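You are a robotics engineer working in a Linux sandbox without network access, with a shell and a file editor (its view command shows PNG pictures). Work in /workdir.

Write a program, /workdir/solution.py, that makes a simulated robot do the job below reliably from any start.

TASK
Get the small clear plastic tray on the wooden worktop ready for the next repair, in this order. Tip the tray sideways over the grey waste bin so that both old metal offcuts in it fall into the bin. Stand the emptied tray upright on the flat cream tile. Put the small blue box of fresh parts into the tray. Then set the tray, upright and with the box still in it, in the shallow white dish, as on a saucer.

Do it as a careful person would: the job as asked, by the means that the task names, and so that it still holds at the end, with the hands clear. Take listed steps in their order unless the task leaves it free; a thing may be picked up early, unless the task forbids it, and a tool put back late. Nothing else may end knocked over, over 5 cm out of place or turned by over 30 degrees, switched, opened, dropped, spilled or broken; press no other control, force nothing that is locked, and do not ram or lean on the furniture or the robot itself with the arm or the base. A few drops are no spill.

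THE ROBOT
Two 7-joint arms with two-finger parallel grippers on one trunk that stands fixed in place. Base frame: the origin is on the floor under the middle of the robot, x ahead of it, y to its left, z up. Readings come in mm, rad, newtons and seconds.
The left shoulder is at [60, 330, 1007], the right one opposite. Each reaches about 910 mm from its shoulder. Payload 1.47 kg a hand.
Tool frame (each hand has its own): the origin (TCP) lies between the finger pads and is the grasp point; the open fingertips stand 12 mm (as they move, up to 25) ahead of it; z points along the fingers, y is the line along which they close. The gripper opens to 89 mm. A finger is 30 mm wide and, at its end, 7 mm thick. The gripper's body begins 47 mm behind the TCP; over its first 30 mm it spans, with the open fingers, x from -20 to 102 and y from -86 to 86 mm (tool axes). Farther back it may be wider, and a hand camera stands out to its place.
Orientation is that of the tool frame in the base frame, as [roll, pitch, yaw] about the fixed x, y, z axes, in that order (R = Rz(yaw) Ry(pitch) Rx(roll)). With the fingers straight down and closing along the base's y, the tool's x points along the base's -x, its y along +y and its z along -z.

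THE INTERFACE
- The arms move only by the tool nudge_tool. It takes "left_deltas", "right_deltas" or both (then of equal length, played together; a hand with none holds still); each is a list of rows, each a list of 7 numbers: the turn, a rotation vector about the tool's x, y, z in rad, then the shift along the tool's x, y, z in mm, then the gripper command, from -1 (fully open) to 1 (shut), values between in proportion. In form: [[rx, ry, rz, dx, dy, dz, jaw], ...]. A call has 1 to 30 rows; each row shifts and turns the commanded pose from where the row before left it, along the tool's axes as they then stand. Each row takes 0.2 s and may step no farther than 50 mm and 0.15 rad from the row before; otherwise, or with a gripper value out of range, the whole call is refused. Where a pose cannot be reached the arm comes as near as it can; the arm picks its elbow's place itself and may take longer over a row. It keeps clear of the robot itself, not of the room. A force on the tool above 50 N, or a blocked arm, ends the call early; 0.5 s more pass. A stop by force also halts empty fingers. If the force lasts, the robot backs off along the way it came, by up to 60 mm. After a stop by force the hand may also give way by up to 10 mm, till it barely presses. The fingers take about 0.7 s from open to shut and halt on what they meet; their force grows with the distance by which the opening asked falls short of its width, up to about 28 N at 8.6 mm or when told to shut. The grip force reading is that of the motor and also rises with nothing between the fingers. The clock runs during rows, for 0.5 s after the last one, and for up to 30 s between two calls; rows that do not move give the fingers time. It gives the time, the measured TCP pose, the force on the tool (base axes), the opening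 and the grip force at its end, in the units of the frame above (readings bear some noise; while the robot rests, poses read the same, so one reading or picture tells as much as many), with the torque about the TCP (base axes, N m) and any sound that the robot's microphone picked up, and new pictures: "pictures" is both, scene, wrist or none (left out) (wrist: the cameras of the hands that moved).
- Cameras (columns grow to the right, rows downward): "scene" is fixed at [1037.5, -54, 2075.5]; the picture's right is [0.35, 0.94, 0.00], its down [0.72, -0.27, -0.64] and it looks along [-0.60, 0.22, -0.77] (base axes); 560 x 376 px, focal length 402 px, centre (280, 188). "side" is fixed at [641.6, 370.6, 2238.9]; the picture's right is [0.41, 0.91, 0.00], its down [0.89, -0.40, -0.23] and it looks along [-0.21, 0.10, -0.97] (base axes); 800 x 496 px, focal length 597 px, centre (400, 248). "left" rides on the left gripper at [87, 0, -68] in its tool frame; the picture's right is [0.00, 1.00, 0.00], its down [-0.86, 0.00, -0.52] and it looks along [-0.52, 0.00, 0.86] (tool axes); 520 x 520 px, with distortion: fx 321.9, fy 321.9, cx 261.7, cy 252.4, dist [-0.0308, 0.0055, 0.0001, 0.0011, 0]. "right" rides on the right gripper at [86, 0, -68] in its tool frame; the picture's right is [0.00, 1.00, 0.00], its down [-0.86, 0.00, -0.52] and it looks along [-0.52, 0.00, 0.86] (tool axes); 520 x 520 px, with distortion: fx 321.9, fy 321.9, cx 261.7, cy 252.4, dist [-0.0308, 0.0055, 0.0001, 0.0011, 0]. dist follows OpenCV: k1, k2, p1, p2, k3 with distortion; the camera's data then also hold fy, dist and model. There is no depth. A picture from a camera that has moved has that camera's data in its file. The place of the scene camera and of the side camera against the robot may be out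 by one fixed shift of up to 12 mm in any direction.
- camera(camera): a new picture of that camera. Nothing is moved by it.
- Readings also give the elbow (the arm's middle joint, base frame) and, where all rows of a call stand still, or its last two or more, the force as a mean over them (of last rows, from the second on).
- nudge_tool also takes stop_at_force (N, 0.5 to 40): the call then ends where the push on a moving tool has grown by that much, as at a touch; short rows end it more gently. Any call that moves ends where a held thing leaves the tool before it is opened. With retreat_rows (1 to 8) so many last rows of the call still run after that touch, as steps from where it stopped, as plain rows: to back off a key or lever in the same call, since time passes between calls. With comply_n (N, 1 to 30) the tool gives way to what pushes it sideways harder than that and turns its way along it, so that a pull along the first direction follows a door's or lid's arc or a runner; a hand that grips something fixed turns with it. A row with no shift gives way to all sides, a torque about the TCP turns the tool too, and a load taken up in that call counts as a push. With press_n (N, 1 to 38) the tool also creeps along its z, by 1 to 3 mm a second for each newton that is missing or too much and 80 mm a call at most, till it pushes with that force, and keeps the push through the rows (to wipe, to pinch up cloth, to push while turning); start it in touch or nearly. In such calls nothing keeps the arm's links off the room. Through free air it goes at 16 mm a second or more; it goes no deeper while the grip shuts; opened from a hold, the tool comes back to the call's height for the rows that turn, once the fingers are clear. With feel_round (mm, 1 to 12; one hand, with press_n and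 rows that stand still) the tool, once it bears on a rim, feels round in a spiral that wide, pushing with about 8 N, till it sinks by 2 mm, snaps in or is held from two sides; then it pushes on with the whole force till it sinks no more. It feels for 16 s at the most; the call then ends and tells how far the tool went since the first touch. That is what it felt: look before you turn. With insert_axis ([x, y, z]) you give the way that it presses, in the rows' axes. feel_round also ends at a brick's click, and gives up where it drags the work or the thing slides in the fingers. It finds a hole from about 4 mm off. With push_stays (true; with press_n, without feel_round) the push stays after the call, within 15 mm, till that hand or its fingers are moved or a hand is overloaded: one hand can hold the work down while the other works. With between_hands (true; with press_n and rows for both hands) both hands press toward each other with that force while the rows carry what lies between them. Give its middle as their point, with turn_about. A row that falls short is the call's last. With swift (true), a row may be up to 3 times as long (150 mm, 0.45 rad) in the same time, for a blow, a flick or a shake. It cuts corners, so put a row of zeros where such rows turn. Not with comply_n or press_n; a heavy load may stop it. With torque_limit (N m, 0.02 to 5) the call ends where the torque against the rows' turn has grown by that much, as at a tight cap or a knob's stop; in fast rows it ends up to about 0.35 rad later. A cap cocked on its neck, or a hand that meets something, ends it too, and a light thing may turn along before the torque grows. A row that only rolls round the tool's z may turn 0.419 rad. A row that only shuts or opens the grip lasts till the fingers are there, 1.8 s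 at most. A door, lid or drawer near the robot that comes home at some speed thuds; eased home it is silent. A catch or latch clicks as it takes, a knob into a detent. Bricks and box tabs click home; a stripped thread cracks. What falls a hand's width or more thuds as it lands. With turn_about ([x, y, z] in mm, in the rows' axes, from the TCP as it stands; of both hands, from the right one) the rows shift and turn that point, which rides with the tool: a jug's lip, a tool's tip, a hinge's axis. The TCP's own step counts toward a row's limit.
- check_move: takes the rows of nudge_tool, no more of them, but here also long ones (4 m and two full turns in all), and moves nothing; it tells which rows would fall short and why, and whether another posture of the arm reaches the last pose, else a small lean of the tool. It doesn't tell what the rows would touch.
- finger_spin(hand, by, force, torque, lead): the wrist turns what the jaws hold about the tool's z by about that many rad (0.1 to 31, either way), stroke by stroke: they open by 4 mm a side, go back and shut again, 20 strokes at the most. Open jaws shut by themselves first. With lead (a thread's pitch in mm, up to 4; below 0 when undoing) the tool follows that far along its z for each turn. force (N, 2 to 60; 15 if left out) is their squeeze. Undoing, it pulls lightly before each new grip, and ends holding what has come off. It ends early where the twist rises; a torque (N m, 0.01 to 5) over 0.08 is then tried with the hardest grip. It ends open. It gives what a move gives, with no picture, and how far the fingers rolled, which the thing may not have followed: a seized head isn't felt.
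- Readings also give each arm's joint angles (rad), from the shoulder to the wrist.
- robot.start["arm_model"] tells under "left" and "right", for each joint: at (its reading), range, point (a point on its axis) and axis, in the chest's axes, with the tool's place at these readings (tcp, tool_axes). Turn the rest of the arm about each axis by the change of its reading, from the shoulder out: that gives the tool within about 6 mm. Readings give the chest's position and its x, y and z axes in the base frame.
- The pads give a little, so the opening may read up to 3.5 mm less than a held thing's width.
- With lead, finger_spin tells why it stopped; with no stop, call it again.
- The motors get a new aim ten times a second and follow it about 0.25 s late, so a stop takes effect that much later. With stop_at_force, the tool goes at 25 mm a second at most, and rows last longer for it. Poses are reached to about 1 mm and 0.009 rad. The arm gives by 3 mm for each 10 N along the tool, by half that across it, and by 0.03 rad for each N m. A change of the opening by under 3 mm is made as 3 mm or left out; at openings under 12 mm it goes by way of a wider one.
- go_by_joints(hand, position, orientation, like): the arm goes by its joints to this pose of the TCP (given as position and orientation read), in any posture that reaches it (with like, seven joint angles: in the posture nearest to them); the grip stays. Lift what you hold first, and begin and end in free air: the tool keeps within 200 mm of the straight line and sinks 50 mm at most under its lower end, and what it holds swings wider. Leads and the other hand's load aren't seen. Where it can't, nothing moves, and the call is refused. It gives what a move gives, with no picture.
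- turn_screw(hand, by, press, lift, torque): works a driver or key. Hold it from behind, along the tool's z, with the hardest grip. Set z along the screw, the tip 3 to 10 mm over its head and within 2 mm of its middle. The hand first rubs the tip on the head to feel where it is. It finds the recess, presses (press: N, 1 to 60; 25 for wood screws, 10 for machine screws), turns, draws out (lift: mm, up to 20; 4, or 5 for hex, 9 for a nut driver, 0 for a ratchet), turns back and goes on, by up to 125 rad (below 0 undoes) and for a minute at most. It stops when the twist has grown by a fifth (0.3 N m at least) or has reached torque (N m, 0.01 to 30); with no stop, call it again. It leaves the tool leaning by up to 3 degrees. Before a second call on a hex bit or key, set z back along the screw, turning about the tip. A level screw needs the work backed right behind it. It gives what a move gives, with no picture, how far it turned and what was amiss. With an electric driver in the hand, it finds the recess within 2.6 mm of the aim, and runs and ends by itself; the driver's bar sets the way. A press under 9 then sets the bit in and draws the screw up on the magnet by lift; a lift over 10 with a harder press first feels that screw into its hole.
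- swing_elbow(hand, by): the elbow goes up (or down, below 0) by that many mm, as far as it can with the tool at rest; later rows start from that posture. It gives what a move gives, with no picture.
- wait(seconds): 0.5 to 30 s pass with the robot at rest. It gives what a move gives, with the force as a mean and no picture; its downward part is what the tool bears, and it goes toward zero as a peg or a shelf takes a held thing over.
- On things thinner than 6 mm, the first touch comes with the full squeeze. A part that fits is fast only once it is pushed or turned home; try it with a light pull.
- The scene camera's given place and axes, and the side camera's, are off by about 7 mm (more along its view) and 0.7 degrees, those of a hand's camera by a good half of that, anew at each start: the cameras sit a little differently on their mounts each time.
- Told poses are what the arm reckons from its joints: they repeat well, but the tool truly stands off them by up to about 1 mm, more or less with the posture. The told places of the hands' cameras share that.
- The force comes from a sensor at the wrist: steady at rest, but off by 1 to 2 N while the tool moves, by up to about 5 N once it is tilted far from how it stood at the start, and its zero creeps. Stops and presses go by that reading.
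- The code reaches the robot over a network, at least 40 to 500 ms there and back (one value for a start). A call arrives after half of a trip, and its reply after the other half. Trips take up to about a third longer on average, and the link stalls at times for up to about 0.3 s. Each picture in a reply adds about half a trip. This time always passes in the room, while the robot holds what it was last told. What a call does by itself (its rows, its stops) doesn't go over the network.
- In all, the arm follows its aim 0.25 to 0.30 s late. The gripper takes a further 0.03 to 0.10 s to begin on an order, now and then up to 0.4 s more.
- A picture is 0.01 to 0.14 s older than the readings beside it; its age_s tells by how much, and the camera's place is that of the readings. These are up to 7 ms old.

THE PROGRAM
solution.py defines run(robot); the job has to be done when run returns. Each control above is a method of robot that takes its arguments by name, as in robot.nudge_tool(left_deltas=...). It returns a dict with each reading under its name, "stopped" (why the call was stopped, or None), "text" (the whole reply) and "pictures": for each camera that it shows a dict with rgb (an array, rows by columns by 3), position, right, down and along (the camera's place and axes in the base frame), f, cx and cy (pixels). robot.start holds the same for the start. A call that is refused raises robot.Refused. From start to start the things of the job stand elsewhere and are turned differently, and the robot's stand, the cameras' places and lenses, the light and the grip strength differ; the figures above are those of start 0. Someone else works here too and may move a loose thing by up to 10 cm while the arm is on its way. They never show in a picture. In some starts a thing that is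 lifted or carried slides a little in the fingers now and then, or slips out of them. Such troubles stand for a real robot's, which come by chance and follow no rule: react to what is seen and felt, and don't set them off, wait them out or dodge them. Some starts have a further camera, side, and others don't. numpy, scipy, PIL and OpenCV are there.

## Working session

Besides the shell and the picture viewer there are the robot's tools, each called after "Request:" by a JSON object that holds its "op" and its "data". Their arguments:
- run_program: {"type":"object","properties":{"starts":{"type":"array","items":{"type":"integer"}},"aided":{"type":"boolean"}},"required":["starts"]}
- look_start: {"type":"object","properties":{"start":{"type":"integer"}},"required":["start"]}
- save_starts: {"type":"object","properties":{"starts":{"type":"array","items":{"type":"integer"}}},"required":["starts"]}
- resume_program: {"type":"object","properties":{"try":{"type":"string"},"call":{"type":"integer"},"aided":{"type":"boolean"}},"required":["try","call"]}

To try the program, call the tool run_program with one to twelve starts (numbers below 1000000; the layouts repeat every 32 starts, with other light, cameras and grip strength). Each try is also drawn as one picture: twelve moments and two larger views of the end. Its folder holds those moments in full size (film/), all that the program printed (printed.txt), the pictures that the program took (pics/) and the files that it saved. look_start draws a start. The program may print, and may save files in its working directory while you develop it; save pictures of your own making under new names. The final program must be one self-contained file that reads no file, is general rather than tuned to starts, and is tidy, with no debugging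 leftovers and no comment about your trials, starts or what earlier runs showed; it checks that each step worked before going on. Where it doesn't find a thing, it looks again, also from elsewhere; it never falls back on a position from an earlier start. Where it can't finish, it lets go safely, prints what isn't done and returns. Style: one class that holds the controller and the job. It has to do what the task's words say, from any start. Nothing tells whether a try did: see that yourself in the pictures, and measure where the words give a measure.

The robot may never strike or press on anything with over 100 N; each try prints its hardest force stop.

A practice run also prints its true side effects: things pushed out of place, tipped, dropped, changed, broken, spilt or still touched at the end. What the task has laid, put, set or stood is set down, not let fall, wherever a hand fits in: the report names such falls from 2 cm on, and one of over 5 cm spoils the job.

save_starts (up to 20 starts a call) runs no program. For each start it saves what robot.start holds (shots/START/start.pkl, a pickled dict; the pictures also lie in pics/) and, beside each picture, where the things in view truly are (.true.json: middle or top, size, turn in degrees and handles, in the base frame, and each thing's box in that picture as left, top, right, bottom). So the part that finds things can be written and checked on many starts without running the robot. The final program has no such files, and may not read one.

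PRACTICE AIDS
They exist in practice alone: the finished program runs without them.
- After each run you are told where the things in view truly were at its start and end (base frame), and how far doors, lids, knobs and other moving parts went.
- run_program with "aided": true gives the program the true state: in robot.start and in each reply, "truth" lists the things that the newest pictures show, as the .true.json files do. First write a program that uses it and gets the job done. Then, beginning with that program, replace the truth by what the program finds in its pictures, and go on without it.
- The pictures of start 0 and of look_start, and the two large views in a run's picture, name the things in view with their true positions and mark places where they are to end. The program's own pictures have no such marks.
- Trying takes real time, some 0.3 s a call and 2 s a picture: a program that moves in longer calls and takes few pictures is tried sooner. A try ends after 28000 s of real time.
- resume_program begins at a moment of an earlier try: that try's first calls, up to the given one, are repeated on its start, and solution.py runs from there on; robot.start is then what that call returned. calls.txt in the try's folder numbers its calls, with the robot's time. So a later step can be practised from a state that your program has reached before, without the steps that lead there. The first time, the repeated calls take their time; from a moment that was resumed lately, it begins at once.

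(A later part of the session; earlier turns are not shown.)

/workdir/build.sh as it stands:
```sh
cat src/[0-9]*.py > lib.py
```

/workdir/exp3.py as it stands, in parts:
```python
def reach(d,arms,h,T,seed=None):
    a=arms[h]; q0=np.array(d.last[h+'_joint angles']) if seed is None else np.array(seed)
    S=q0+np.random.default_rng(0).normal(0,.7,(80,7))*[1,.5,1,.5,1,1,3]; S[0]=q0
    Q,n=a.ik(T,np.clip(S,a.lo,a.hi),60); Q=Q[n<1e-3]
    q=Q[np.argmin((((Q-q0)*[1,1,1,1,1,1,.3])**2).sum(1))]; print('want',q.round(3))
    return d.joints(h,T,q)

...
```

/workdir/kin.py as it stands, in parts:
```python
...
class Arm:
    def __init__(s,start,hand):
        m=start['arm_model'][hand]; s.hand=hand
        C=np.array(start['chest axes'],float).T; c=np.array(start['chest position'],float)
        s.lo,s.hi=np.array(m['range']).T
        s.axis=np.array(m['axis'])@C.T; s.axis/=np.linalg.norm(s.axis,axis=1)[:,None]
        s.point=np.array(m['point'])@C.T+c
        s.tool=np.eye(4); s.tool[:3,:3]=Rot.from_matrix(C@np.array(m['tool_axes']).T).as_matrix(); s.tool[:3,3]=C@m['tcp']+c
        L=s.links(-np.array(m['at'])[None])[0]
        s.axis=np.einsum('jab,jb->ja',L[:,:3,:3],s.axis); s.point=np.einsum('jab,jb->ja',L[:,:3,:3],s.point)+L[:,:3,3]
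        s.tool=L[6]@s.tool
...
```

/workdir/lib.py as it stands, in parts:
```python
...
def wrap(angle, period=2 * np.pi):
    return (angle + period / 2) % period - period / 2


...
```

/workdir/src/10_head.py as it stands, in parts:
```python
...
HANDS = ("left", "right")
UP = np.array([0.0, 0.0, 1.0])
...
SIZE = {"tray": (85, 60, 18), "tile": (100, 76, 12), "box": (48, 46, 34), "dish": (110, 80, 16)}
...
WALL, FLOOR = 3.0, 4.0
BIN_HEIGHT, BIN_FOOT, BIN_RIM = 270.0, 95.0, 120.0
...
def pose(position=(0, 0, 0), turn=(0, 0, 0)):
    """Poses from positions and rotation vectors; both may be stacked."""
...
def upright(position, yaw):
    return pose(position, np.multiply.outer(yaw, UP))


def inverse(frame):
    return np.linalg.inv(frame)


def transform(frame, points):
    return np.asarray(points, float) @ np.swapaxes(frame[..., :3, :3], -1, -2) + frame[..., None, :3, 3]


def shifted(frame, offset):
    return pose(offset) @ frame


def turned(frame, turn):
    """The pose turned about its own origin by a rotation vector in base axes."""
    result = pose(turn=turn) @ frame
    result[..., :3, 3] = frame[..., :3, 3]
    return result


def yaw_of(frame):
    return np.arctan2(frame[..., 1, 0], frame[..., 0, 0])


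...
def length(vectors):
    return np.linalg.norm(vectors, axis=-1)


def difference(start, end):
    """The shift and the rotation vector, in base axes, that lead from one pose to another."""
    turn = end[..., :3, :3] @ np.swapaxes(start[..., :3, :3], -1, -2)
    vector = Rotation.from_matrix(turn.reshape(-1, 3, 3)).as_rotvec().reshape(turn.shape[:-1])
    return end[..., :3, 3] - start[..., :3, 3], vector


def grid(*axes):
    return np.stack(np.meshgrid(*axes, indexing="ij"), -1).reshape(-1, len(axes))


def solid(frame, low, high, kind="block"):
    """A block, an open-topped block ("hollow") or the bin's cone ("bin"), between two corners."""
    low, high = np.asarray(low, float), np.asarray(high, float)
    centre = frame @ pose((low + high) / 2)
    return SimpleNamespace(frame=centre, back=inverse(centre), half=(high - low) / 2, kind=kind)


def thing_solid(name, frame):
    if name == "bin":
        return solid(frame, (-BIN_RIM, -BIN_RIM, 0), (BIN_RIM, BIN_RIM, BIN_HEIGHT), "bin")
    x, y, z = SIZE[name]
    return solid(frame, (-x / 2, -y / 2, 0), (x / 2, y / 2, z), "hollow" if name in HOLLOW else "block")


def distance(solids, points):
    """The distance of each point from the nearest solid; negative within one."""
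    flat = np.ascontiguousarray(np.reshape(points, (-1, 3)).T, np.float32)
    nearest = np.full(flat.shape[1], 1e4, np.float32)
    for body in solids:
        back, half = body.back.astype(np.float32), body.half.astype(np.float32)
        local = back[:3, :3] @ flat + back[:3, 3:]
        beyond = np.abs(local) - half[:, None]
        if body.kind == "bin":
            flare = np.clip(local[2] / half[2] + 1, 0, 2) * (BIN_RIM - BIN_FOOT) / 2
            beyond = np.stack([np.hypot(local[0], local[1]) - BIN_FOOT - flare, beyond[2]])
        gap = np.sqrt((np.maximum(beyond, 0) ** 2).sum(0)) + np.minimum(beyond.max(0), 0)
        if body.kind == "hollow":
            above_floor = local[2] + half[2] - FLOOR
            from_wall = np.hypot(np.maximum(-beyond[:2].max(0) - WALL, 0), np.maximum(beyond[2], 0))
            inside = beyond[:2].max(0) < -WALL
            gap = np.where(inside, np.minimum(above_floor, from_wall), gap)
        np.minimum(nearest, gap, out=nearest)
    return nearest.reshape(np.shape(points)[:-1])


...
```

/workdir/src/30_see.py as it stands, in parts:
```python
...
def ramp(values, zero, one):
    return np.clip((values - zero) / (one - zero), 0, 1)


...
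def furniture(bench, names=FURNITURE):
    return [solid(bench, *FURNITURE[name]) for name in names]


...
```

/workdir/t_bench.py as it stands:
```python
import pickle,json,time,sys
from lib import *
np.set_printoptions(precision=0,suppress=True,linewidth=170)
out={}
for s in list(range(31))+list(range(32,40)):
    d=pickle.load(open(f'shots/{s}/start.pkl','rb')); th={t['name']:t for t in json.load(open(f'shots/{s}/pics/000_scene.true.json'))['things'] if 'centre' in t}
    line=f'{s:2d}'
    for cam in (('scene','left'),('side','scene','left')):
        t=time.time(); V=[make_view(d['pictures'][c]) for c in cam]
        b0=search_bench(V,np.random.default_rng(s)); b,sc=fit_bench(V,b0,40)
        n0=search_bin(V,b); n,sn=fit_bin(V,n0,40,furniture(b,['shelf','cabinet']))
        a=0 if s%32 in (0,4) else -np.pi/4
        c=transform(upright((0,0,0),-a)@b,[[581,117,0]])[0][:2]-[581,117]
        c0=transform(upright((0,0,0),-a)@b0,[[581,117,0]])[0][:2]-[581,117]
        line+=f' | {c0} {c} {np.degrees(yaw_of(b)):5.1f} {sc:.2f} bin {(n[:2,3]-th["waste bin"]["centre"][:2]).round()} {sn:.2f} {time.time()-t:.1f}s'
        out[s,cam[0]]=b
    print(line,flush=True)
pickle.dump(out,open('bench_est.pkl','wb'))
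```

```bash
cd /workdir
cat > src/20_arm.py <<'E'

# ----------------------------------------------------------------------------- arm and hand

GAP_OPEN = 88.8
# Chains of spheres over the right arm's links, from the shoulder with all joints at zero:
# (joint that carries it, radius, points). The left arm is its mirror image.
LINKS = (
    (0, 52, ((0, 0, -200), (0, 0, 0))),
    (1, 45, ((0, 75, 0), (0, 75, 110), (0, 0, 110), (0, 0, 180))),
    (2, 44, ((20, 15, 230), (52, 35, 293), (52, -60, 293))),
    (3, 44, ((15, -70, 335), (-25, -72, 378), (-25, 0, 378), (-25, 0, 480))),
    (4, 39, ((-25, -25, 515), (-25, -55, 560), (-25, -52, 635))),
    (5, 41, ((-25, 15, 635), (-101, 0, 632), (-101, 0, 700))),
    (5, 38, ((-60, 3, 655), (-60, 3, 656))),
    (5, 25, ((-118, 0, 618), (-118, 0, 619))),
)
# Spheres (x, y, z, radius) over the hand's body and camera, in the tool frame.
PALM = np.array([(90, 0, -78, 21), (60, 0, -103, 9), (-37, 0, -89, 22), (-37, 0, -107, 22), (0, 0, -165, 39),
                 (5, 0, -69, 25)] + [(x, side * y, z, radius) for side in (-1, 1) for x, y, z, radius in (
                     (5, 27, -70, 25), (-10, 40, -57, 10), (20, 40, -57, 10), (2, 18, -100, 33),
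                     (0, 11, -133, 37), (0, 45, -158, 12))], float)
# Spheres over a finger, from the middle of its pad's end.
FINGER = np.array([(x, 3.5, -3, 3.5) for x in (-12, 0, 12)]
                  + [(x, 6, z, 6) for x in (-9.5, 9.5) for z in (-14, -26, -38)] + [(0, 6, -50, 13)], float)
# Joint ranges narrower than the arm's own keep it off the stretched and the folded postures.
EASY_LOW = np.array([-2.9, -1.6, -2.9, 0.35, -2.9, -1.3, -2.9])
EASY_HIGH = np.array([2.9, 1.6, 2.9, 2.52, 2.9, 2.7, 2.9])


def fingertip(gap):
    """How far the fingertips stand ahead of the TCP: the fingers swing on 55 mm links."""
    return np.sqrt(55 ** 2 - (gap / 2 - 9) ** 2) - 30


def hand_spheres(gaps):
    gaps = np.asarray(gaps, float)
    finger = FINGER + np.column_stack([0 * gaps, gaps / 2, fingertip(gaps), 0 * gaps])[:, None]
    known = (0, 13, 45, 71, 89)
    knuckle = np.column_stack([0 * gaps, np.interp(gaps, known, (43, 50, 62, 71, 76)),
                               np.interp(gaps, known, (-43, -44, -48, -57, -65)), 0 * gaps + 10])[:, None]
    finger = np.concatenate([finger, knuckle, (knuckle + finger[:, -1:]) / 2], 1)
    return np.concatenate([np.tile(PALM, (len(gaps), 1, 1)), finger, finger * (1, -1, 1, 1)], 1)


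def make_arm(start, hand):
    """The arm's joint axes, tool and body spheres in the base frame, with all joints at zero."""
    model = start["arm_model"][hand]
    chest = pose(start["chest position"])
    chest[:3, :3] = np.transpose(start["chest axes"])
    axes = np.array(model["axis"]) @ chest[:3, :3].T
    arm = SimpleNamespace(hand=hand, axes=axes / length(axes)[:, None], points=transform(chest, model["point"]))
    undo = link_poses(arm, -np.array([model["at"]]))[0]
    arm.axes = (undo[:, :3, :3] @ arm.axes[..., None])[..., 0]
    arm.points = transform(undo, arm.points[:, None])[:, 0]
    tool_turn = Rotation.from_matrix(np.transpose(model["tool_axes"])).as_rotvec()
    arm.tool = undo[6] @ chest @ pose(model["tcp"], tool_turn)
    mirror = (1, -1 if hand == "left" else 1, 1)
    spheres = []
    for joint, radius, chain in LINKS:
        chain = np.array(chain) * mirror + arm.points[0]
        spheres.append((joint, *chain[0], radius))
        for first, last in zip(chain, chain[1:]):
            count = int(round(length(last - first) / 42))
            spheres += [(joint, *point, radius) for point in np.linspace(first, last, count + 1)[1:]]
    spheres = np.array(spheres)
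    arm.carrier, arm.centres, arm.radii = spheres[:, 0].astype(int), spheres[:, 1:4], spheres[:, 4]
    arm.rest = np.array(start[hand + "_joint angles"])
    return arm


def link_poses(arm, joints):
    links = np.zeros((len(joints), 7, 4, 4))
    cross = np.cross(np.eye(3), arm.axes[:, None])
    sine, cosine = np.sin(joints)[..., None, None], np.cos(joints)[..., None, None]
    links[..., :3, :3] = np.eye(3) + sine * cross + (1 - cosine) * (cross @ cross)
    links[..., :3, 3] = arm.points - (links[..., :3, :3] * arm.points[:, None]).sum(-1)
    links[..., 3, 3] = 1
    for joint in range(1, 7):
        links[:, joint] = links[:, joint - 1] @ links[:, joint]
    return links


def arm_centres(arm, links):
    return np.concatenate([transform(links[:, joint], arm.centres[arm.carrier == joint]) for joint in range(6)], 1)


def solve_joints(arm, goals, joints, rounds):
    """Least joint motion toward the tool poses, as the arm itself moves; and which were reached."""
    for last in np.arange(rounds + 1) == rounds:
        links = link_poses(arm, joints)
        tools = links[:, 6] @ arm.tool
        twist = np.cross(tools[:, :3, :3], goals[..., :3, :3], axis=-2).sum(-1) / 2
        error = np.concatenate([(goals[..., :3, 3] - tools[:, :3, 3]) / 300, twist], 1)
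        if last:
            facing = (tools[:, :3, :3] * goals[..., :3, :3]).sum((1, 2)) > 2
            return joints, facing & (length(error) < 0.004)
        axes = (links[..., :3, :3] * arm.axes[:, None]).sum(-1)
        pivots = (links[..., :3, :3] * arm.points[:, None]).sum(-1) + links[..., :3, 3]
        columns = np.concatenate([np.cross(axes, tools[:, None, :3, 3] - pivots) / 300, axes], 2)
        damping = np.eye(6) * (1e-4 + 0.02 * length(error) ** 2)[:, None, None]
        step = (columns @ np.linalg.solve(np.swapaxes(columns, 1, 2) @ columns + damping, error[..., None]))[..., 0]
        step *= np.minimum(1, 0.5 / (np.abs(step).max(1, keepdims=True) + 1e-9))
        joints = np.clip(joints + step, EASY_LOW, EASY_HIGH)


def arm_solids(arm, joints):
    """Blocks around an arm that stands still."""
    links = link_poses(arm, np.array([joints]))
    hand = hand_spheres([GAP_OPEN])[0]
    centres = np.concatenate([arm_centres(arm, links)[0], transform(links[0, 6] @ arm.tool, hand[:, :3])])
    radii = np.concatenate([arm.radii, hand[:, 3]])[:, None]
    groups = np.concatenate([arm.carrier, np.full(len(hand), 6)])
    return [solid(np.eye(4), (centres - radii)[part].min(0), (centres + radii)[part].max(0))
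            for part in (groups <= 1, (groups == 2) | (groups == 3), (groups == 4) | (groups == 5), groups == 6)]


# ---------------------------------------------------------------------------------- planning
#
# Ways of moving are weighed many at a time. A set of plans is a dict of arrays with one row for
# each plan: its joints, tool pose, finger gap and cost so far, the poses it has passed ("path"),
# and, where it has to do with a thing, the tool's pose in that thing's frame ("grip").
#
# Room is the distance from obstacles, stretched for the parts that are meant to work near
# small things, so that one limit serves for the arm, the hand and the fingers.

LEAST_ROOM = 10.0
ABOVE = 42.0


def choose(plans, index):
    return {key: value[index] for key, value in plans.items()}


def count(plans):
    return len(plans["cost"])


def repeat(plans, times):
    return choose(plans, np.repeat(np.arange(count(plans)), times))


def cheapest(plans, number, per=None, each=3):
    """The cheapest plans; with per, only so many of those that share that field's value."""
    plans = choose(plans, np.argsort(plans["cost"]))
    if per and count(plans):
        same = plans[per][:, None] == plans[per]
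        plans = choose(plans, np.tril(same).sum(1) <= each)
    return choose(plans, slice(number))


def hand_room(world, tools, gaps, grips=None, held=None):
    spheres = hand_spheres(gaps)
    stretch = np.where(spheres[0, :, 3] < 7, 6.0, 2.5)
    centres, radii = transform(tools, spheres[..., :3]), spheres[0, :, 3]
    if held:
        x, y, z = SIZE[held]
        corners = grid(np.linspace(2 - x / 2, x / 2 - 2, 4), np.linspace(2 - y / 2, y / 2 - 2, 3), (7, z - 2))
        centres = np.concatenate([centres, transform(tools @ inverse(grips), corners)], 1)
        radii, stretch = np.append(radii, np.full(len(corners), 2)), np.append(stretch, np.full(len(corners), 6))
    return np.minimum(1.25 * (distance(world.tall, centres) - radii), stretch * (distance(world.low, centres) - radii)).min(1)


def room(arm, world, joints, gaps, grips=None, held=None):
    links = link_poses(arm, joints)
    tools, centres = links[:, 6] @ arm.tool, arm_centres(arm, links)
    moving = arm.carrier >= 2
    tall, low = (distance(solids, centres[:, moving]) - arm.radii[moving] for solids in (world.tall, world.low))
    palm = np.vstack([PALM[:6], (0, 0, -10, 60)])
    others = arm.carrier <= 3
    own = length(transform(tools, palm[:, :3])[:, :, None] - centres[:, None, others]) - palm[:, 3:] - arm.radii[others]
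    camera = length(transform(tools, palm[:1, :3]) - centres[:, arm.carrier == 4]) - palm[0, 3] - 39
    return np.minimum.reduce([tall.min(1), 1.5 * low.min(1), own.min((1, 2)) - 15, camera.min(1),
                              hand_room(world, tools, gaps, grips, held)])


def strain(joints, space):
    """What it costs to stand so near to obstacles and to the ends of the joints' ranges."""
    slack = np.minimum(joints - EASY_LOW, EASY_HIGH - joints).min(1)
    return (20 / np.maximum(space, 1)) ** 2 + 1.5 * ramp(slack, 0.35, 0)


def find_postures(arm, world, plans, random, tries):
    """The plans with joints that put the tool at its pose clear of everything, in several postures each."""
    wrists = plans["tool"][:, :3, 3] - 247 * plans["tool"][:, :3, 2] - arm.points[0]
    plans = choose(plans, length(wrists) < 720)
    if count(plans):
        plans = choose(plans, hand_room(world, plans["tool"], plans["gap"]) > LEAST_ROOM)
    plans = repeat(plans, tries)
    if not count(plans):
        return plans
    seeds = random.normal((0, 0.3, 0, 1.6, 0, 0.7, 0), (0.6, 0.4, 0.6, 0.4, 1.0, 0.8, 1.5), (count(plans), 7))
    toward = plans["tool"][:, :3, 3] - arm.points[0]
    seeds[:, 0] += np.arctan2(toward[:, 1], toward[:, 0]) * arm.axes[0, 2]
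    plans["joints"], reached = solve_joints(arm, plans["tool"], np.clip(seeds, EASY_LOW, EASY_HIGH), 22)
    plans = choose(plans, reached)
    if not count(plans):
        return plans
    space = room(arm, world, plans["joints"], plans["gap"])
    plans["cost"] = plans["cost"] + strain(plans["joints"], space) + 0.1 * (plans["joints"][:, [0, 2, 4]] ** 2).sum(1)
    plans["path"] = plans["tool"][:, None]
    return choose(plans, space > LEAST_ROOM)


def follow(arm, world, plans, goals, held=None):
    """The plans that can go on straight to their goal poses, as they stand there."""
    if not count(plans):
        return plans
    goals = np.broadcast_to(goals, plans["tool"].shape)
    shift, turn = difference(plans["tool"], goals)
    steps = np.ceil(np.maximum(length(shift) / 22, length(turn) / 0.1) + 1e-6)
    joints, worst = plans["joints"].copy(), np.zeros(count(plans))
    alive = np.ones(count(plans), bool)
    for step in range(1, int(steps.max()) + 1):
        on = np.flatnonzero(alive & (steps >= step))
        if not len(on):
            break
        share = (step / steps[on])[:, None]
        tools = shifted(turned(plans["tool"][on], share * turn[on]), share * shift[on])
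        moved, reached = solve_joints(arm, tools, joints[on], 3)
        space = room(arm, world, moved, plans["gap"][on], plans["grip"][on], held)
        jump = np.abs(moved - joints[on]).max(1)
        worst[on] = np.maximum(worst[on], strain(moved, space) + 3 * ramp(jump, 0.15, 0.4))
        alive[on], joints[on] = reached & (space > LEAST_ROOM) & (jump < 0.4), moved
    cost = plans["cost"] + 0.5 * worst + 0.01 * steps
    path = np.concatenate([plans["path"], goals[:, None]], 1)
    return choose({**plans, "joints": joints, "tool": goals, "cost": cost, "path": path}, alive)


def travel(arm, world, plans, key, random, routes, held=None):
    """The plans that can reach the poses in their field key over one point on the way, level with the higher end."""
    plans = repeat(plans, routes)
    if not count(plans):
        return plans
    shift, turn = difference(plans["tool"], plans[key])
    share = np.clip(0.5 - shift[:, 2:] / 200 + random.normal(0, 0.2, (count(plans), 1)), 0, 1)
    spread = random.choice((0, 30, 70), (count(plans), 1))
    offset = share * shift + spread * random.normal(0, 1, shift.shape)
    offset[:, 2] = np.maximum(shift[:, 2], 0) + spread[:, 0] * random.uniform(0, 1, count(plans))
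    plans = follow(arm, world, plans, shifted(turned(plans["tool"], share * turn), offset), held)
    return follow(arm, world, plans, plans[key], held)


def grips_for(name, depth):
    """Tool poses on a thing, with the fingers reaching so deep below its top, and their gaps.

    The tool leans within the plane of the gripped faces. The box is taken across either width;
    the tray across its width, or by pinching one of its end walls.
    """
    x, y, z = SIZE[name]
    if name == "box":
        holds = [(heading, (0, 0), (y, x)[turn % 2], 76, 0) for turn, heading in enumerate(np.arange(4) * np.pi / 2)]
    else:
        holds = [(heading, (-back * np.cos(heading), 0), y, 80, back / 60) for heading in (0, np.pi) for back in (0, 12)]
        holds += [(heading, (end * (x - WALL) / 2, 0), WALL, 17, 2.0) for heading in (np.pi / 2, -np.pi / 2)
                  for end in (-1, 1)]
    rows = []
    for (heading, place, width, gap, cost), lean in itertools.product(holds, np.radians(np.arange(-30, 71, 10))):
        grip = upright((*place, 0), heading) @ pose(turn=(0, -lean, 0)) @ pose(turn=(np.pi, 0, 0))
        contact = (-15 * np.clip(lean / 0.5, -1, 1), 0, fingertip(width) - 5)
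        grip[:2, 3] -= (grip[:3, :3] @ contact)[:2]
        grip[2, 3] = z - depth + fingertip(width) * np.cos(lean) + 15 * abs(np.sin(lean))
        rows.append((grip, width, gap, cost + (lean - 0.45) ** 2 + (lean < -0.1)))
    grips, widths, gaps, costs = (np.array(column, float) for column in zip(*rows))
    return {"grip": grips, "width": widths, "gap": gaps, "cost": costs, "kind": np.arange(len(rows))}


def standing_back(tools, back):
    """Where the hand looks from before it comes down on these poses."""
    return shifted(tools, ABOVE * UP) @ pose(np.multiply.outer(-back, UP))


def plan_reach(arm, world, name, frame, depth, random):
    """Plans that stand at a grip on the thing. Their path leads back out, to where the approach begins."""
    plans = grips_for(name, depth)
    plans["tool"] = frame @ plans["grip"]
    plans = find_postures(arm, world, plans, random, 24)
    if not count(plans):
        return plans
    plans = repeat(cheapest(plans, 200, "kind", 5), 2)
    plans["gripping"] = plans["joints"]
    plans["back"] = np.resize((90.0, 25.0), count(plans))
    plans["cost"] = plans["cost"] - plans["back"] / 100
    plans = follow(arm, world, plans, shifted(plans["tool"], ABOVE * UP))
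    plans = follow(arm, world, plans, standing_back(plans["path"][:, 0], plans["back"]))
    plans["origin"] = np.arange(count(plans))
    return plans


def plan_lift(arm, world, reaches, name):
    """The same plans with the thing gripped and lifted."""
    plans = {**reaches, "joints": reaches["gripping"], "tool": reaches["path"][:, 0], "gap": reaches["width"],
             "path": reaches["path"][:, :1]}
    plans = follow(arm, world, plans, shifted(plans["tool"], ABOVE * UP))
    return follow(arm, world, plans, shifted(plans["tool"], 30 * UP), name)


def plan_set_down(arm, world, plans, name, spots, random, routes):
    """The plans that can carry the held thing to one of the spots, (pose, cost) each, and lower it there."""
    if not count(plans):
        return plans
    plans = repeat(plans, len(spots))
    plans["spot"] = np.arange(count(plans)) % len(spots)
    frames, costs = (np.array(column)[plans["spot"]] for column in zip(*spots))
    plans["end"], plans["cost"] = frames @ plans["grip"], plans["cost"] + costs
    wrists = plans["end"][:, :3, 3] - 247 * plans["end"][:, :3, 2] - arm.points[0]
    space = hand_room(world, plans["end"], plans["gap"], plans["grip"], name)
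    plans = choose(plans, (space > LEAST_ROOM) & (length(wrists) < 720))
    if not count(plans):
        return plans
    plans = repeat(cheapest(plans, 1200 // routes, "origin", 6), routes)
    back = random.choice((110.0, 110.0, 30.0), count(plans))
    plans["look"], plans["cost"] = standing_back(plans["end"], back), plans["cost"] - back / 100
    plans = travel(arm, world, plans, "look", random, 1, name)
    plans = follow(arm, world, plans, shifted(plans["end"], ABOVE * UP), name)
    return cheapest(follow(arm, world, plans, plans["end"], name), 1000)


def plan_pour(arm, world, plans, bin_frame, random, tries):
    """The plans that can bring the tray over the bin, roll it over a long side and right it again."""
    plans = repeat(plans, tries)
    number = count(plans)
    if not number:
        return plans
    toward = bin_frame[:3, 3] - arm.points[0]
    heading = np.arctan2(toward[1], toward[0]) + random.normal(0, 0.6, number)
    yaw = heading - yaw_of(plans["grip"])
    rise, side = random.uniform(60, 130, number), random.choice((-1, 1), number)
    level = upright(bin_frame[:3, 3] + np.outer(BIN_HEIGHT + rise, UP), yaw)
    half = turned(level @ pose(turn=np.outer(side * POUR_ANGLE / 2, (1, 0, 0))), np.outer(random.normal(0, 0.3, number), UP))
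    full = turned(half @ pose(turn=np.outer(side * POUR_ANGLE / 2, (1, 0, 0))), np.outer(random.normal(0, 0.3, number), UP))
    plans["level"], plans["half"], plans["full"] = (frames @ plans["grip"] for frames in (level, half, full))
    plans["cost"] = plans["cost"] + rise / 50
    plans = travel(arm, world, plans, "level", random, 1, "tray")
    for key in ("half", "full", "half", "level"):
        plans = follow(arm, world, plans, plans[key], "tray")
    return cheapest(plans, 1000)

E
sed -i 's/^ABOVE = 42.0/ABOVE = 42.0\nPOUR_ANGLE = np.radians(140)/' src/20_arm.py
sh build.sh; cat > t_common.py <<'E'
import pickle,json,time,sys
from lib import *
NAMES={'screw tray':'tray','waste bin':'bin','ceramic soldering tile':'tile','motors box':'box','parts dish':'dish'}
def truth_poses(things):
    out={}
    for t in things:
        if t['name'] in NAMES and 'centre' in t:
            n=NAMES[t['name']]; out[n]=upright((*t['centre'][:2],t['foot_top_z'][0]),np.radians(t['yaw']+(90 if n in('tray','box') else 0)))
    return out
def true_bench(s):
    b=pickle.load(open('/workdir/bench_est.pkl','rb'))[s%32,'side']; a=0 if s%32 in (0,4) else -np.pi/4
    c=transform(upright((0,0,0),-a)@b,[[581,117,0]])[0][:2]-[581,117]; base=np.array([230,230] if a==0 else [182,233])
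    c=base+50*np.round((c-base)/50)
    return upright((0,0,895),a)@pose((*c,0))
def load(s):
    d=pickle.load(open(f'/workdir/shots/{s}/start.pkl','rb'))
    return d,truth_poses(json.load(open(f'/workdir/shots/{s}/pics/000_scene.true.json'))['things']),true_bench(s)
E
cat > t_plan.py <<'E'
from t_common import *
def world(b,th,arms,h,skip=()):
    o=arms['left' if h=='right' else 'right']
    return SimpleNamespace(tall=furniture(b,['cupboard','wall','shelf','stock','cabinet','handles'])+[thing_solid('bin',th['bin'])]+arm_solids(o,o.rest),
      low=furniture(b,['worktop','scale'])+[thing_solid(n,f) for n,f in th.items() if n!='bin' and n not in skip])
def desc(p):
    if not count(p): return '   none        '
    g=p['grip'][0]; return f"w{p['width'][0]:2.0f} l{np.degrees(np.arcsin(g[2,0])):3.0f} c{p['cost'][0]:4.1f} {count(p):3d}"
for s in [int(a) for a in sys.argv[1:]] or range(31):
    d,th,b=load(s); arms={h:make_arm(d,h) for h in HANDS}; R=np.random.default_rng(0)
    for h in HANDS:
        a=arms[h]; t=time.time(); line=f'{s:2d} {h[0]}'
        tile=[(th['tile']@upright((0,0,12),y),abs(np.sin(y))) for y in np.arange(12)*np.pi/6]
        r=plan_reach(a,world(b,th,arms,h),'tray',th['tray'],14,R); w=world(b,th,arms,h,['tray'])
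        p=r
        if count(r):
            p=plan_lift(a,w,cheapest(r,100,'kind',4),'tray'); p=plan_pour(a,w,p,th['bin'],R,10)
            p=plan_set_down(a,w,cheapest(p,40,'origin',1),'tray',tile,R,2)
        line+=' pour '+desc(p)+f' {time.time()-t:.1f}s'; t=time.time()
        # dish: reverse problem, from the dish to the tile
        th2={**th,'tray':th['dish']@pose((0,0,4))}
        r=plan_reach(a,world(b,th2,arms,h),'tray',th2['tray'],8,R) if 0 else plan_reach(a,world(b,th2,arms,h,['dish']),'tray',th2['tray'],8,R); p=r
        if count(r): p=plan_set_down(a,w,plan_lift(a,w,cheapest(r,60,'kind',3),'tray'),'tray',tile,R,2)
        line+=' | dish '+desc(p)+f' {time.time()-t:.1f}s'; t=time.time()
        ty=tile[p['spot'][0]][0] if count(p) else tile[0][0]
        th2={**th,'tray':ty}
        r=plan_reach(a,world(b,th2,arms,h),'box',th['box'],16,R); p=r
        if count(r):
            w=world(b,th2,arms,h,['box']); p=plan_set_down(a,w,plan_lift(a,w,cheapest(r,60,'kind',3),'box'),'box',[(ty@upright((0,0,4),y),0) for y in np.arange(4)*np.pi/2],R,3)
        line+=f' | box {count(r):3d} '+desc(p)+f' {time.time()-t:.1f}s'
        if line.count('none')<3: print(line,flush=True)
E
python3 t_plan.py
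```

```text
 0 l pour    none         0.5s | dish w 3 l-20 c 6.2  17 0.1s | box  75 w48 l 50 c-0.1  45 0.2s
 1 r pour    none         0.0s | dish    none         0.0s | box 155 w48 l 40 c-0.2  32 0.2s
 2 r pour    none         0.0s | dish w 3 l 40 c 1.6 142 0.2s | box 190 w46 l 50 c-0.4  48 0.2s
 3 r pour    none         0.6s | dish w 3 l 40 c 1.4  89 0.1s | box  40 w46 l 20 c-0.3  41 0.1s
 4 l pour    none         0.1s | dish w60 l 50 c 0.4 136 0.2s | box  21 w46 l 30 c 1.8  24 0.1s
 5 r pour    none         0.4s | dish w60 l 40 c 0.5 166 0.3s | box  79 w48 l 50 c-0.7  83 0.2s
 6 r pour    none         0.6s | dish    none         0.0s | box  40 w46 l 40 c-1.0  35 0.1s
 7 r pour    none         0.4s | dish    none         0.0s | box  66 w46 l 50 c-0.3  41 0.1s
 8 r pour    none         0.2s | dish w60 l 30 c-0.7 332 0.4s | box   0    none         0.0s
 9 r pour    none         0.6s | dish w60 l 50 c 1.4  29 0.1s | box  80 w48 l 40 c-0.3  17 0.1s
10 r pour    none         0.5s | dish w 3 l 40 c 1.1 136 0.2s | box  20 w48 l 70 c 1.9  17 0.1s
11 r pour    none         0.2s | dish w60 l 50 c 0.4 128 0.2s | box  30 w48 l 70 c 0.6  34 0.1s
12 r pour    none         0.1s | dish w 3 l 50 c 4.4  52 0.1s | box  50 w46 l 40 c-0.7  40 0.1s
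13 r pour    none         0.3s | dish w60 l 30 c 0.2 108 0.2s | box   0    none         0.0s
14 r pour    none         0.3s | dish w 3 l 40 c 2.4  51 0.1s | box   0    none         0.0s
15 r pour    none         0.1s | dish w 3 l 40 c 2.1  79 0.1s | box   0    none         0.0s
16 r pour    none         0.3s | dish w 3 l 50 c 5.5  18 0.1s | box  30 w48 l 40 c 1.3  28 0.1s
17 r pour    none         0.6s | dish w60 l 30 c-1.0 331 0.4s | box 110 w48 l 30 c-1.0 104 0.2s
18 r pour    none         0.5s | dish w 3 l 40 c 3.4  88 0.2s | box 140 w48 l 40 c-0.6  79 0.2s
20 r pour    none         0.6s | dish w60 l 50 c 3.5 115 0.1s | box  10    none         0.0s
21 r pour    none         0.1s | dish w 3 l 40 c 1.1 165 0.2s | box  60 w46 l 30 c-0.9  62 0.1s
22 r pour    none         0.6s | dish w 3 l 40 c 1.3 230 0.3s | box  20 w48 l 50 c 1.2  28 0.1s
23 r pour    none         0.6s | dish w 3 l 50 c 1.9  52 0.1s | box  30 w48 l 60 c-0.3  27 0.1s
24 l pour    none         0.1s | dish    none         0.0s | box  30 w46 l 50 c 0.8   7 0.1s
24 r pour    none         0.6s | dish w60 l 50 c 1.4 111 0.1s | box  77 w46 l 30 c-1.0  78 0.1s
25 r pour    none         0.3s | dish w 3 l 50 c 4.2  33 0.1s | box 250 w46 l 30 c-0.4 105 0.2s
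26 r pour    none         0.4s | dish w 3 l 30 c 2.3 205 0.2s | box   0    none         0.0s
27 r pour    none         0.3s | dish w 3 l 40 c 1.2 225 0.3s | box  60 w46 l 40 c-0.8  46 0.1s
28 r pour    none         0.4s | dish w 3 l 40 c 1.6 130 0.2s | box  40 w48 l 50 c-0.7  56 0.1s
29 r pour    none         0.1s | dish w60 l 60 c 6.2  40 0.1s | box  60 w46 l 40 c-0.2  44 0.1s
30 r pour    none         0.0s | dish w60 l 60 c 3.0  83 0.2s | box  30 w48 l 50 c 2.6  14 0.1s
```

```bash
cd /workdir; cat > t_dbg.py <<'E'
from t_common import *
import lib
src=open('t_plan.py').read(); exec(src[src.index('def world'):src.index('for s in')])
f0=lib.follow
def f(arm,w,p,g,held=None):
    r=f0(arm,w,p,g,held); print(count(p),'>',count(r),end='; '); return r
lib.follow=f
for s in (3,6,17):
    d,th,b=load(s); arms={h:make_arm(d,h) for h in HANDS}; R=np.random.default_rng(0); h='right'; a=arms[h]
    r=plan_reach(a,world(b,th,arms,h),'tray',th['tray'],14,R); w=world(b,th,arms,h,['tray'])
    p=plan_lift(a,w,cheapest(r,100,'kind',4),'tray'); print(); p=plan_pour(a,w,p,th['bin'],R,10); print()
lib.follow=f0
for s in (1,2,30,8,13,14,15,20,26,19):
    d,th,b=load(s); arms={h:make_arm(d,h) for h in HANDS}; R=np.random.default_rng(0)
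    print(s,{n:(transform(inverse(b),[f[:3,3]])[0][:2].round().astype(int).tolist(),int(np.degrees(wrap(yaw_of(f)-yaw_of(b),np.pi)))) for n,f in th.items()})
    for n in ('tray','box'):
      for h in HANDS:
        w=world(b,th,arms,h); 
        c=[count(plan_reach(arms[h],w,n,turned(th[n],UP*np.radians(y)),14,R)) for y in (-30,-20,-10,0,10,20,30)]
        if sum(c) and (n=='tray')==(s in (1,2,30)): print('    ',n,h,c)
E
python3 t_dbg.py
```

```text
342 > 342; 342 > 334; 100 > 100; 100 > 100; 
1000 > 206; 206 > 174; 174 > 110; 110 > 0; 0 > 0; 0 > 0; 
310 > 280; 280 > 255; 100 > 100; 100 > 100; 
1000 > 236; 236 > 189; 189 > 110; 110 > 0; 0 > 0; 0 > 0; 
360 > 354; 354 > 315; 100 > 100; 100 > 100; 
1000 > 240; 240 > 167; 167 > 115; 115 > 0; 0 > 0; 0 > 0; 
1 {'tray': ([383, 232], 49), 'bin': ([189, 103], 88), 'tile': ([551, 69], -61), 'box': ([403, 74], 1), 'dish': ([537, 237], -90)}
2 {'tray': ([509, 257], 19), 'bin': ([107, 111], -79), 'tile': ([550, 65], -68), 'box': ([310, 62], -72), 'dish': ([363, 238], 10)}
     tray right [0, 0, 0, 4, 10, 20, 0]
30 {'tray': ([380, 218], -29), 'bin': ([146, 115], 32), 'tile': ([468, 82], 54), 'box': ([376, 344], 3), 'dish': ([492, 282], 83)}
     tray left [0, 0, 30, 24, 0, 0, 0]
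     tray right [0, 55, 0, 0, 0, 0, 0]
8 {'tray': ([322, 125], -13), 'bin': ([120, 154], 79), 'tile': ([488, 34], -90), 'box': ([525, 288], -14), 'dish': ([466, 181], 87)}
     box right [29, 30, 5, 0, 0, 0, 3]
13 {'tray': ([389, 194], -83), 'bin': ([108, 131], -9), 'tile': ([393, 56], 49), 'box': ([294, 275], -8), 'dish': ([510, 223], 52)}
     box left [41, 30, 7, 0, 0, 0, 0]
     box right [20, 0, 0, 0, 26, 48, 60]
14 {'tray': ([405, 54], -9), 'bin': ([117, 180], -4), 'tile': ([325, 204], 1), 'box': ([309, 308], -18), 'dish': ([522, 241], 0)}
     box left [0, 35, 28, 3, 0, 0, 0]
     box right [20, 0, 0, 0, 0, 15, 30]
15 {'tray': ([328, 134], 51), 'bin': ([137, 181], 88), 'tile': ([451, 141], -86), 'box': ([176, 360], 46), 'dish': ([495, 268], 8)}
     box left [10, 20, 30, 45, 55, 40, 20]
20 {'tray': ([374, 45], -81), 'bin': ([113, 200], -59), 'tile': ([372, 152], -11), 'box': ([391, 338], -64), 'dish': ([481, 291], -86)}
     box right [36, 30, 30, 10, 0, 0, 6]
26 {'tray': ([397, 42], -11), 'bin': ([128, 122], -90), 'tile': ([520, 53], -54), 'box': ([312, 212], 69), 'dish': ([488, 192], -90)}
     box left [30, 0, 0, 0, 0, 0, 0]
     box right [70, 50, 16, 0, 0, 0, 10]
19 {'tray': ([368, 116], 65), 'bin': ([150, 209], 74), 'tile': ([525, 122], 76), 'box': ([336, 245], -88), 'dish': ([459, 303], 1)}
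     box right [0, 0, 0, 0, 20, 50, 70]
```

```bash
cd /workdir; python3 - <<'E'
s=open('src/10_head.py').read()
s=s.replace('''            beyond = np.stack([np.hypot(local[0], local[1]) - BIN_FOOT - flare, beyond[2]])
''','''            beyond = np.stack([np.abs(np.hypot(local[0], local[1]) - BIN_FOOT - flare + 5) - 5, beyond[2]])
''')
open('src/10_head.py','w').write(s)
s=open('src/20_arm.py').read()
a=s.index('def plan_pour')
s=s[:a]+'''def plan_pour(arm, world, plans, bin_frame, random, tries):
    """The plans that can bring the tray over the bin, roll it over sideways and right it again.

    The end away from the hand dips as it rolls, so that the offcuts fall clear of the fingers.
    """
    plans = repeat(plans, tries)
    number = count(plans)
    if not number:
        return plans
    toward = bin_frame[:3, 3] - arm.points[0]
    heading = np.arctan2(toward[1], toward[0]) + random.normal(0, 0.5, number)
    held = upright((0, 0, 0), -yaw_of(plans["grip"])) @ plans["grip"]
    pinched = np.abs(held[:, 1, 3]) > 20
    side = np.where(pinched, np.sign(held[:, 1, 3]), random.choice((-1, 1), number))
    rise = random.uniform(45, 110, number)
    centres = bin_frame[:3, 3] + np.outer(BIN_HEIGHT + rise, UP)
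    for key, dip, roll in (("level", 0, 0), ("half", POUR_DIP, POUR_ROLL / 2), ("full", POUR_DIP, POUR_ROLL)):
        plans[key] = (upright(centres, heading) @ pose((-15, 0, 0), (0, dip, 0))
                      @ pose(turn=np.outer(side * roll, (1, 0, 0))) @ held)
        heading = heading + side * random.normal(-0.2, 0.25, number) * (1 if key == "level" else -1)
    plans["cost"] = plans["cost"] + rise / 50
    plans = travel(arm, world, plans, "level", random, 1, "tray")
    for key in ("half", "full", "half", "level"):
        plans = follow(arm, world, plans, plans[key], "tray")
    return cheapest(plans, 1000)


def plan_route(arm, world, start, goal, gap, random):
    """Postures that lead from start to goal by straight moves of the joints, or None."""
    def rate(first, last):
        first, last = np.broadcast_arrays(first, last)
        postures = np.linspace(first, last, 24, axis=1).reshape(-1, 7)
        space = room(arm, world, postures, np.full(len(postures), gap)).reshape(len(first), -1)
        cost = np.abs(last - first) @ (1, 1, 0.5, 0.7, 0.3, 0.3, 0.15) + ((30 / np.maximum(space, 1)) ** 2).mean(1)
        return np.where(space.min(1) > least, cost, np.inf)

    least = min(2 * LEAST_ROOM, room(arm, world, np.array([start, goal]), np.full(2, gap)).min() - 2)
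    if rate(start[None], goal[None])[0] < np.inf:
        return [goal]
    vias = start + np.clip(random.uniform(-0.3, 1.3, (500, 1)), 0, 1) * (goal - start)
    vias += random.normal((0, -1, 0, 0, 0, 0, 0), 1.2, vias.shape) * random.uniform(0.1, 0.5, (len(vias), 1))
    vias = np.clip(vias, EASY_LOW, EASY_HIGH)
    vias = vias[room(arm, world, vias, np.full(len(vias), gap)) > 3 * LEAST_ROOM][:250]
    if not len(vias):
        return None
    out, home = rate(start, vias), rate(vias, goal)
    if (out + home).min() < np.inf:
        return [vias[(out + home).argmin()], goal]
    first, second = grid(np.argsort(out)[:20], np.argsort(home)[:20]).T
    total = out[first] + rate(vias[first], vias[second]) + home[second]
    best = total.argmin()
    return [vias[first[best]], vias[second[best]], goal] if total[best] < np.inf else None

'''
s=s.replace('POUR_ANGLE = np.radians(140)','POUR_DIP, POUR_ROLL = np.radians(22), np.radians(155)')
s=s.replace('''    plans = grips_for(name, depth)
    plans["tool"] = frame @ plans["grip"]
''','''    plans = repeat(grips_for(name, depth), len(skews))
    plans["kind"], plans["skew"] = np.arange(count(plans)), np.resize(skews, count(plans))
    plans["cost"] = plans["cost"] + 10 * np.abs(plans["skew"])
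    plans["tool"] = frame @ twisted(plans["grip"], plans["skew"], plans["width"])
''').replace('def plan_reach(arm, world, name, frame, depth, random):','def plan_reach(arm, world, name, frame, depth, random, skews=(0.0,)):')
s=s.replace('''def standing_back(''','''def twisted(grips, skews, widths):
    """The grips turned about the upright through their fingertips; closing turns the thing to match."""
    tips = grips @ pose(np.multiply.outer(fingertip(widths) - 5, UP))
    return turned(tips, np.multiply.outer(skews, UP)) @ inverse(tips) @ grips


def standing_back(''').replace(', "kind": np.arange(len(rows))}','}')
open('src/20_arm.py','w').write(s)
E
sh build.sh; sed -i "s/if line.count('none')<3: //" t_plan.py; python3 t_plan.py | grep -v -E 'none.*none.*box   0'
```

```text
 0 l pour    none         0.6s | dish w 3 l-30 c 6.1  18 0.1s | box  74 w48 l 50 c-0.1  50 0.2s
 1 r pour    none         0.0s | dish    none         0.0s | box 155 w48 l 40 c-0.2  32 0.2s
 2 r pour    none         0.1s | dish w 3 l 40 c 1.6 154 0.2s | box 190 w46 l 50 c-0.4  46 0.2s
 3 r pour    none         0.8s | dish w 3 l 40 c 1.4  89 0.2s | box  40 w46 l 20 c-0.4  39 0.1s
 4 l pour    none         0.1s | dish w60 l 50 c 0.4 133 0.3s | box  21 w46 l 30 c 1.9  25 0.2s
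 5 r pour    none         0.5s | dish w60 l 40 c 0.5 156 0.3s | box  81 w48 l 50 c-0.7  82 0.2s
 6 r pour    none         0.7s | dish    none         0.0s | box  40 w46 l 40 c-1.0  31 0.1s
 7 r pour    none         0.4s | dish    none         0.0s | box  69 w46 l 50 c-0.3  40 0.1s
 8 r pour    none         0.2s | dish w60 l 30 c-0.7 329 0.4s | box   0    none         0.0s
 9 r pour    none         0.7s | dish w60 l 50 c 1.4  25 0.1s | box  80 w48 l 40 c-0.2  18 0.1s
10 l pour    none         0.3s | dish    none         0.0s | box  20    none         0.1s
10 r pour    none         0.6s | dish w 3 l 40 c 1.1 134 0.2s | box  20 w48 l 70 c 1.9  19 0.1s
11 r pour    none         0.3s | dish w60 l 50 c 0.4 119 0.2s | box  30 w48 l 70 c 0.7  34 0.1s
12 r pour    none         0.1s | dish w 3 l 50 c 4.4  49 0.1s | box  50 w46 l 30 c-1.1  42 0.1s
13 r pour    none         0.4s | dish w60 l 30 c 0.2 124 0.2s | box   0    none         0.0s
14 l pour    none         0.0s | dish    none         0.0s | box   3    none         0.0s
14 r pour    none         0.4s | dish w 3 l 40 c 2.4  51 0.1s | box   0    none         0.0s
15 l pour    none         0.0s | dish    none         0.0s | box  45    none         0.1s
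15 r pour    none         0.1s | dish w 3 l 40 c 2.0  83 0.1s | box   0    none         0.0s
16 r pour    none         0.4s | dish w 3 l 50 c 5.5  17 0.1s | box  30 w48 l 40 c 1.5  34 0.1s
17 r pour    none         0.7s | dish w60 l 30 c-1.1 343 0.4s | box 110 w48 l 30 c-1.0 104 0.2s
18 l pour    none         0.0s | dish    none         0.0s | box  30    none         0.0s
18 r pour    none         0.5s | dish w 3 l 40 c 3.4  85 0.2s | box 147 w48 l 40 c-0.6  74 0.2s
20 r pour    none         0.7s | dish w60 l 50 c 3.5 108 0.1s | box  10    none         0.0s
21 r pour    none         0.1s | dish w 3 l 40 c 1.1 159 0.2s | box  60 w46 l 30 c-1.0  70 0.2s
22 r pour    none         0.7s | dish w 3 l 40 c 1.3 227 0.3s | box  20 w48 l 50 c 1.0  24 0.1s
23 r pour    none         0.6s | dish w 3 l 50 c 2.0  53 0.1s | box  30 w48 l 60 c-0.3  32 0.1s
24 l pour    none         0.2s | dish    none         0.0s | box  30 w46 l 70 c 3.1   3 0.1s
24 r pour    none         0.6s | dish w60 l 60 c 0.9 104 0.1s | box  72 w46 l 30 c-1.0  77 0.1s
25 l pour    none         0.0s | dish    none         0.0s | box   6    none         0.0s
25 r pour    none         0.3s | dish w 3 l 50 c 4.2  26 0.1s | box 250 w46 l 30 c-0.5 105 0.3s
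26 r pour    none         0.4s | dish w 3 l 30 c 2.4 214 0.3s | box   0    none         0.0s
27 r pour    none         0.4s | dish w 3 l 40 c 1.2 212 0.3s | box  60 w46 l 40 c-0.8  49 0.1s
28 r pour    none         0.5s | dish w 3 l 40 c 1.6 134 0.2s | box  40 w48 l 50 c-0.7  52 0.1s
29 r pour    none         0.1s | dish w60 l 60 c 5.9  41 0.1s | box  60 w46 l 40 c-0.2  44 0.1s
30 l pour    none         0.1s | dish    none         0.0s | box  18    none         0.0s
30 r pour    none         0.0s | dish w60 l 50 c 3.1  89 0.2s | box  30 w48 l 50 c 2.7  16 0.1s
```

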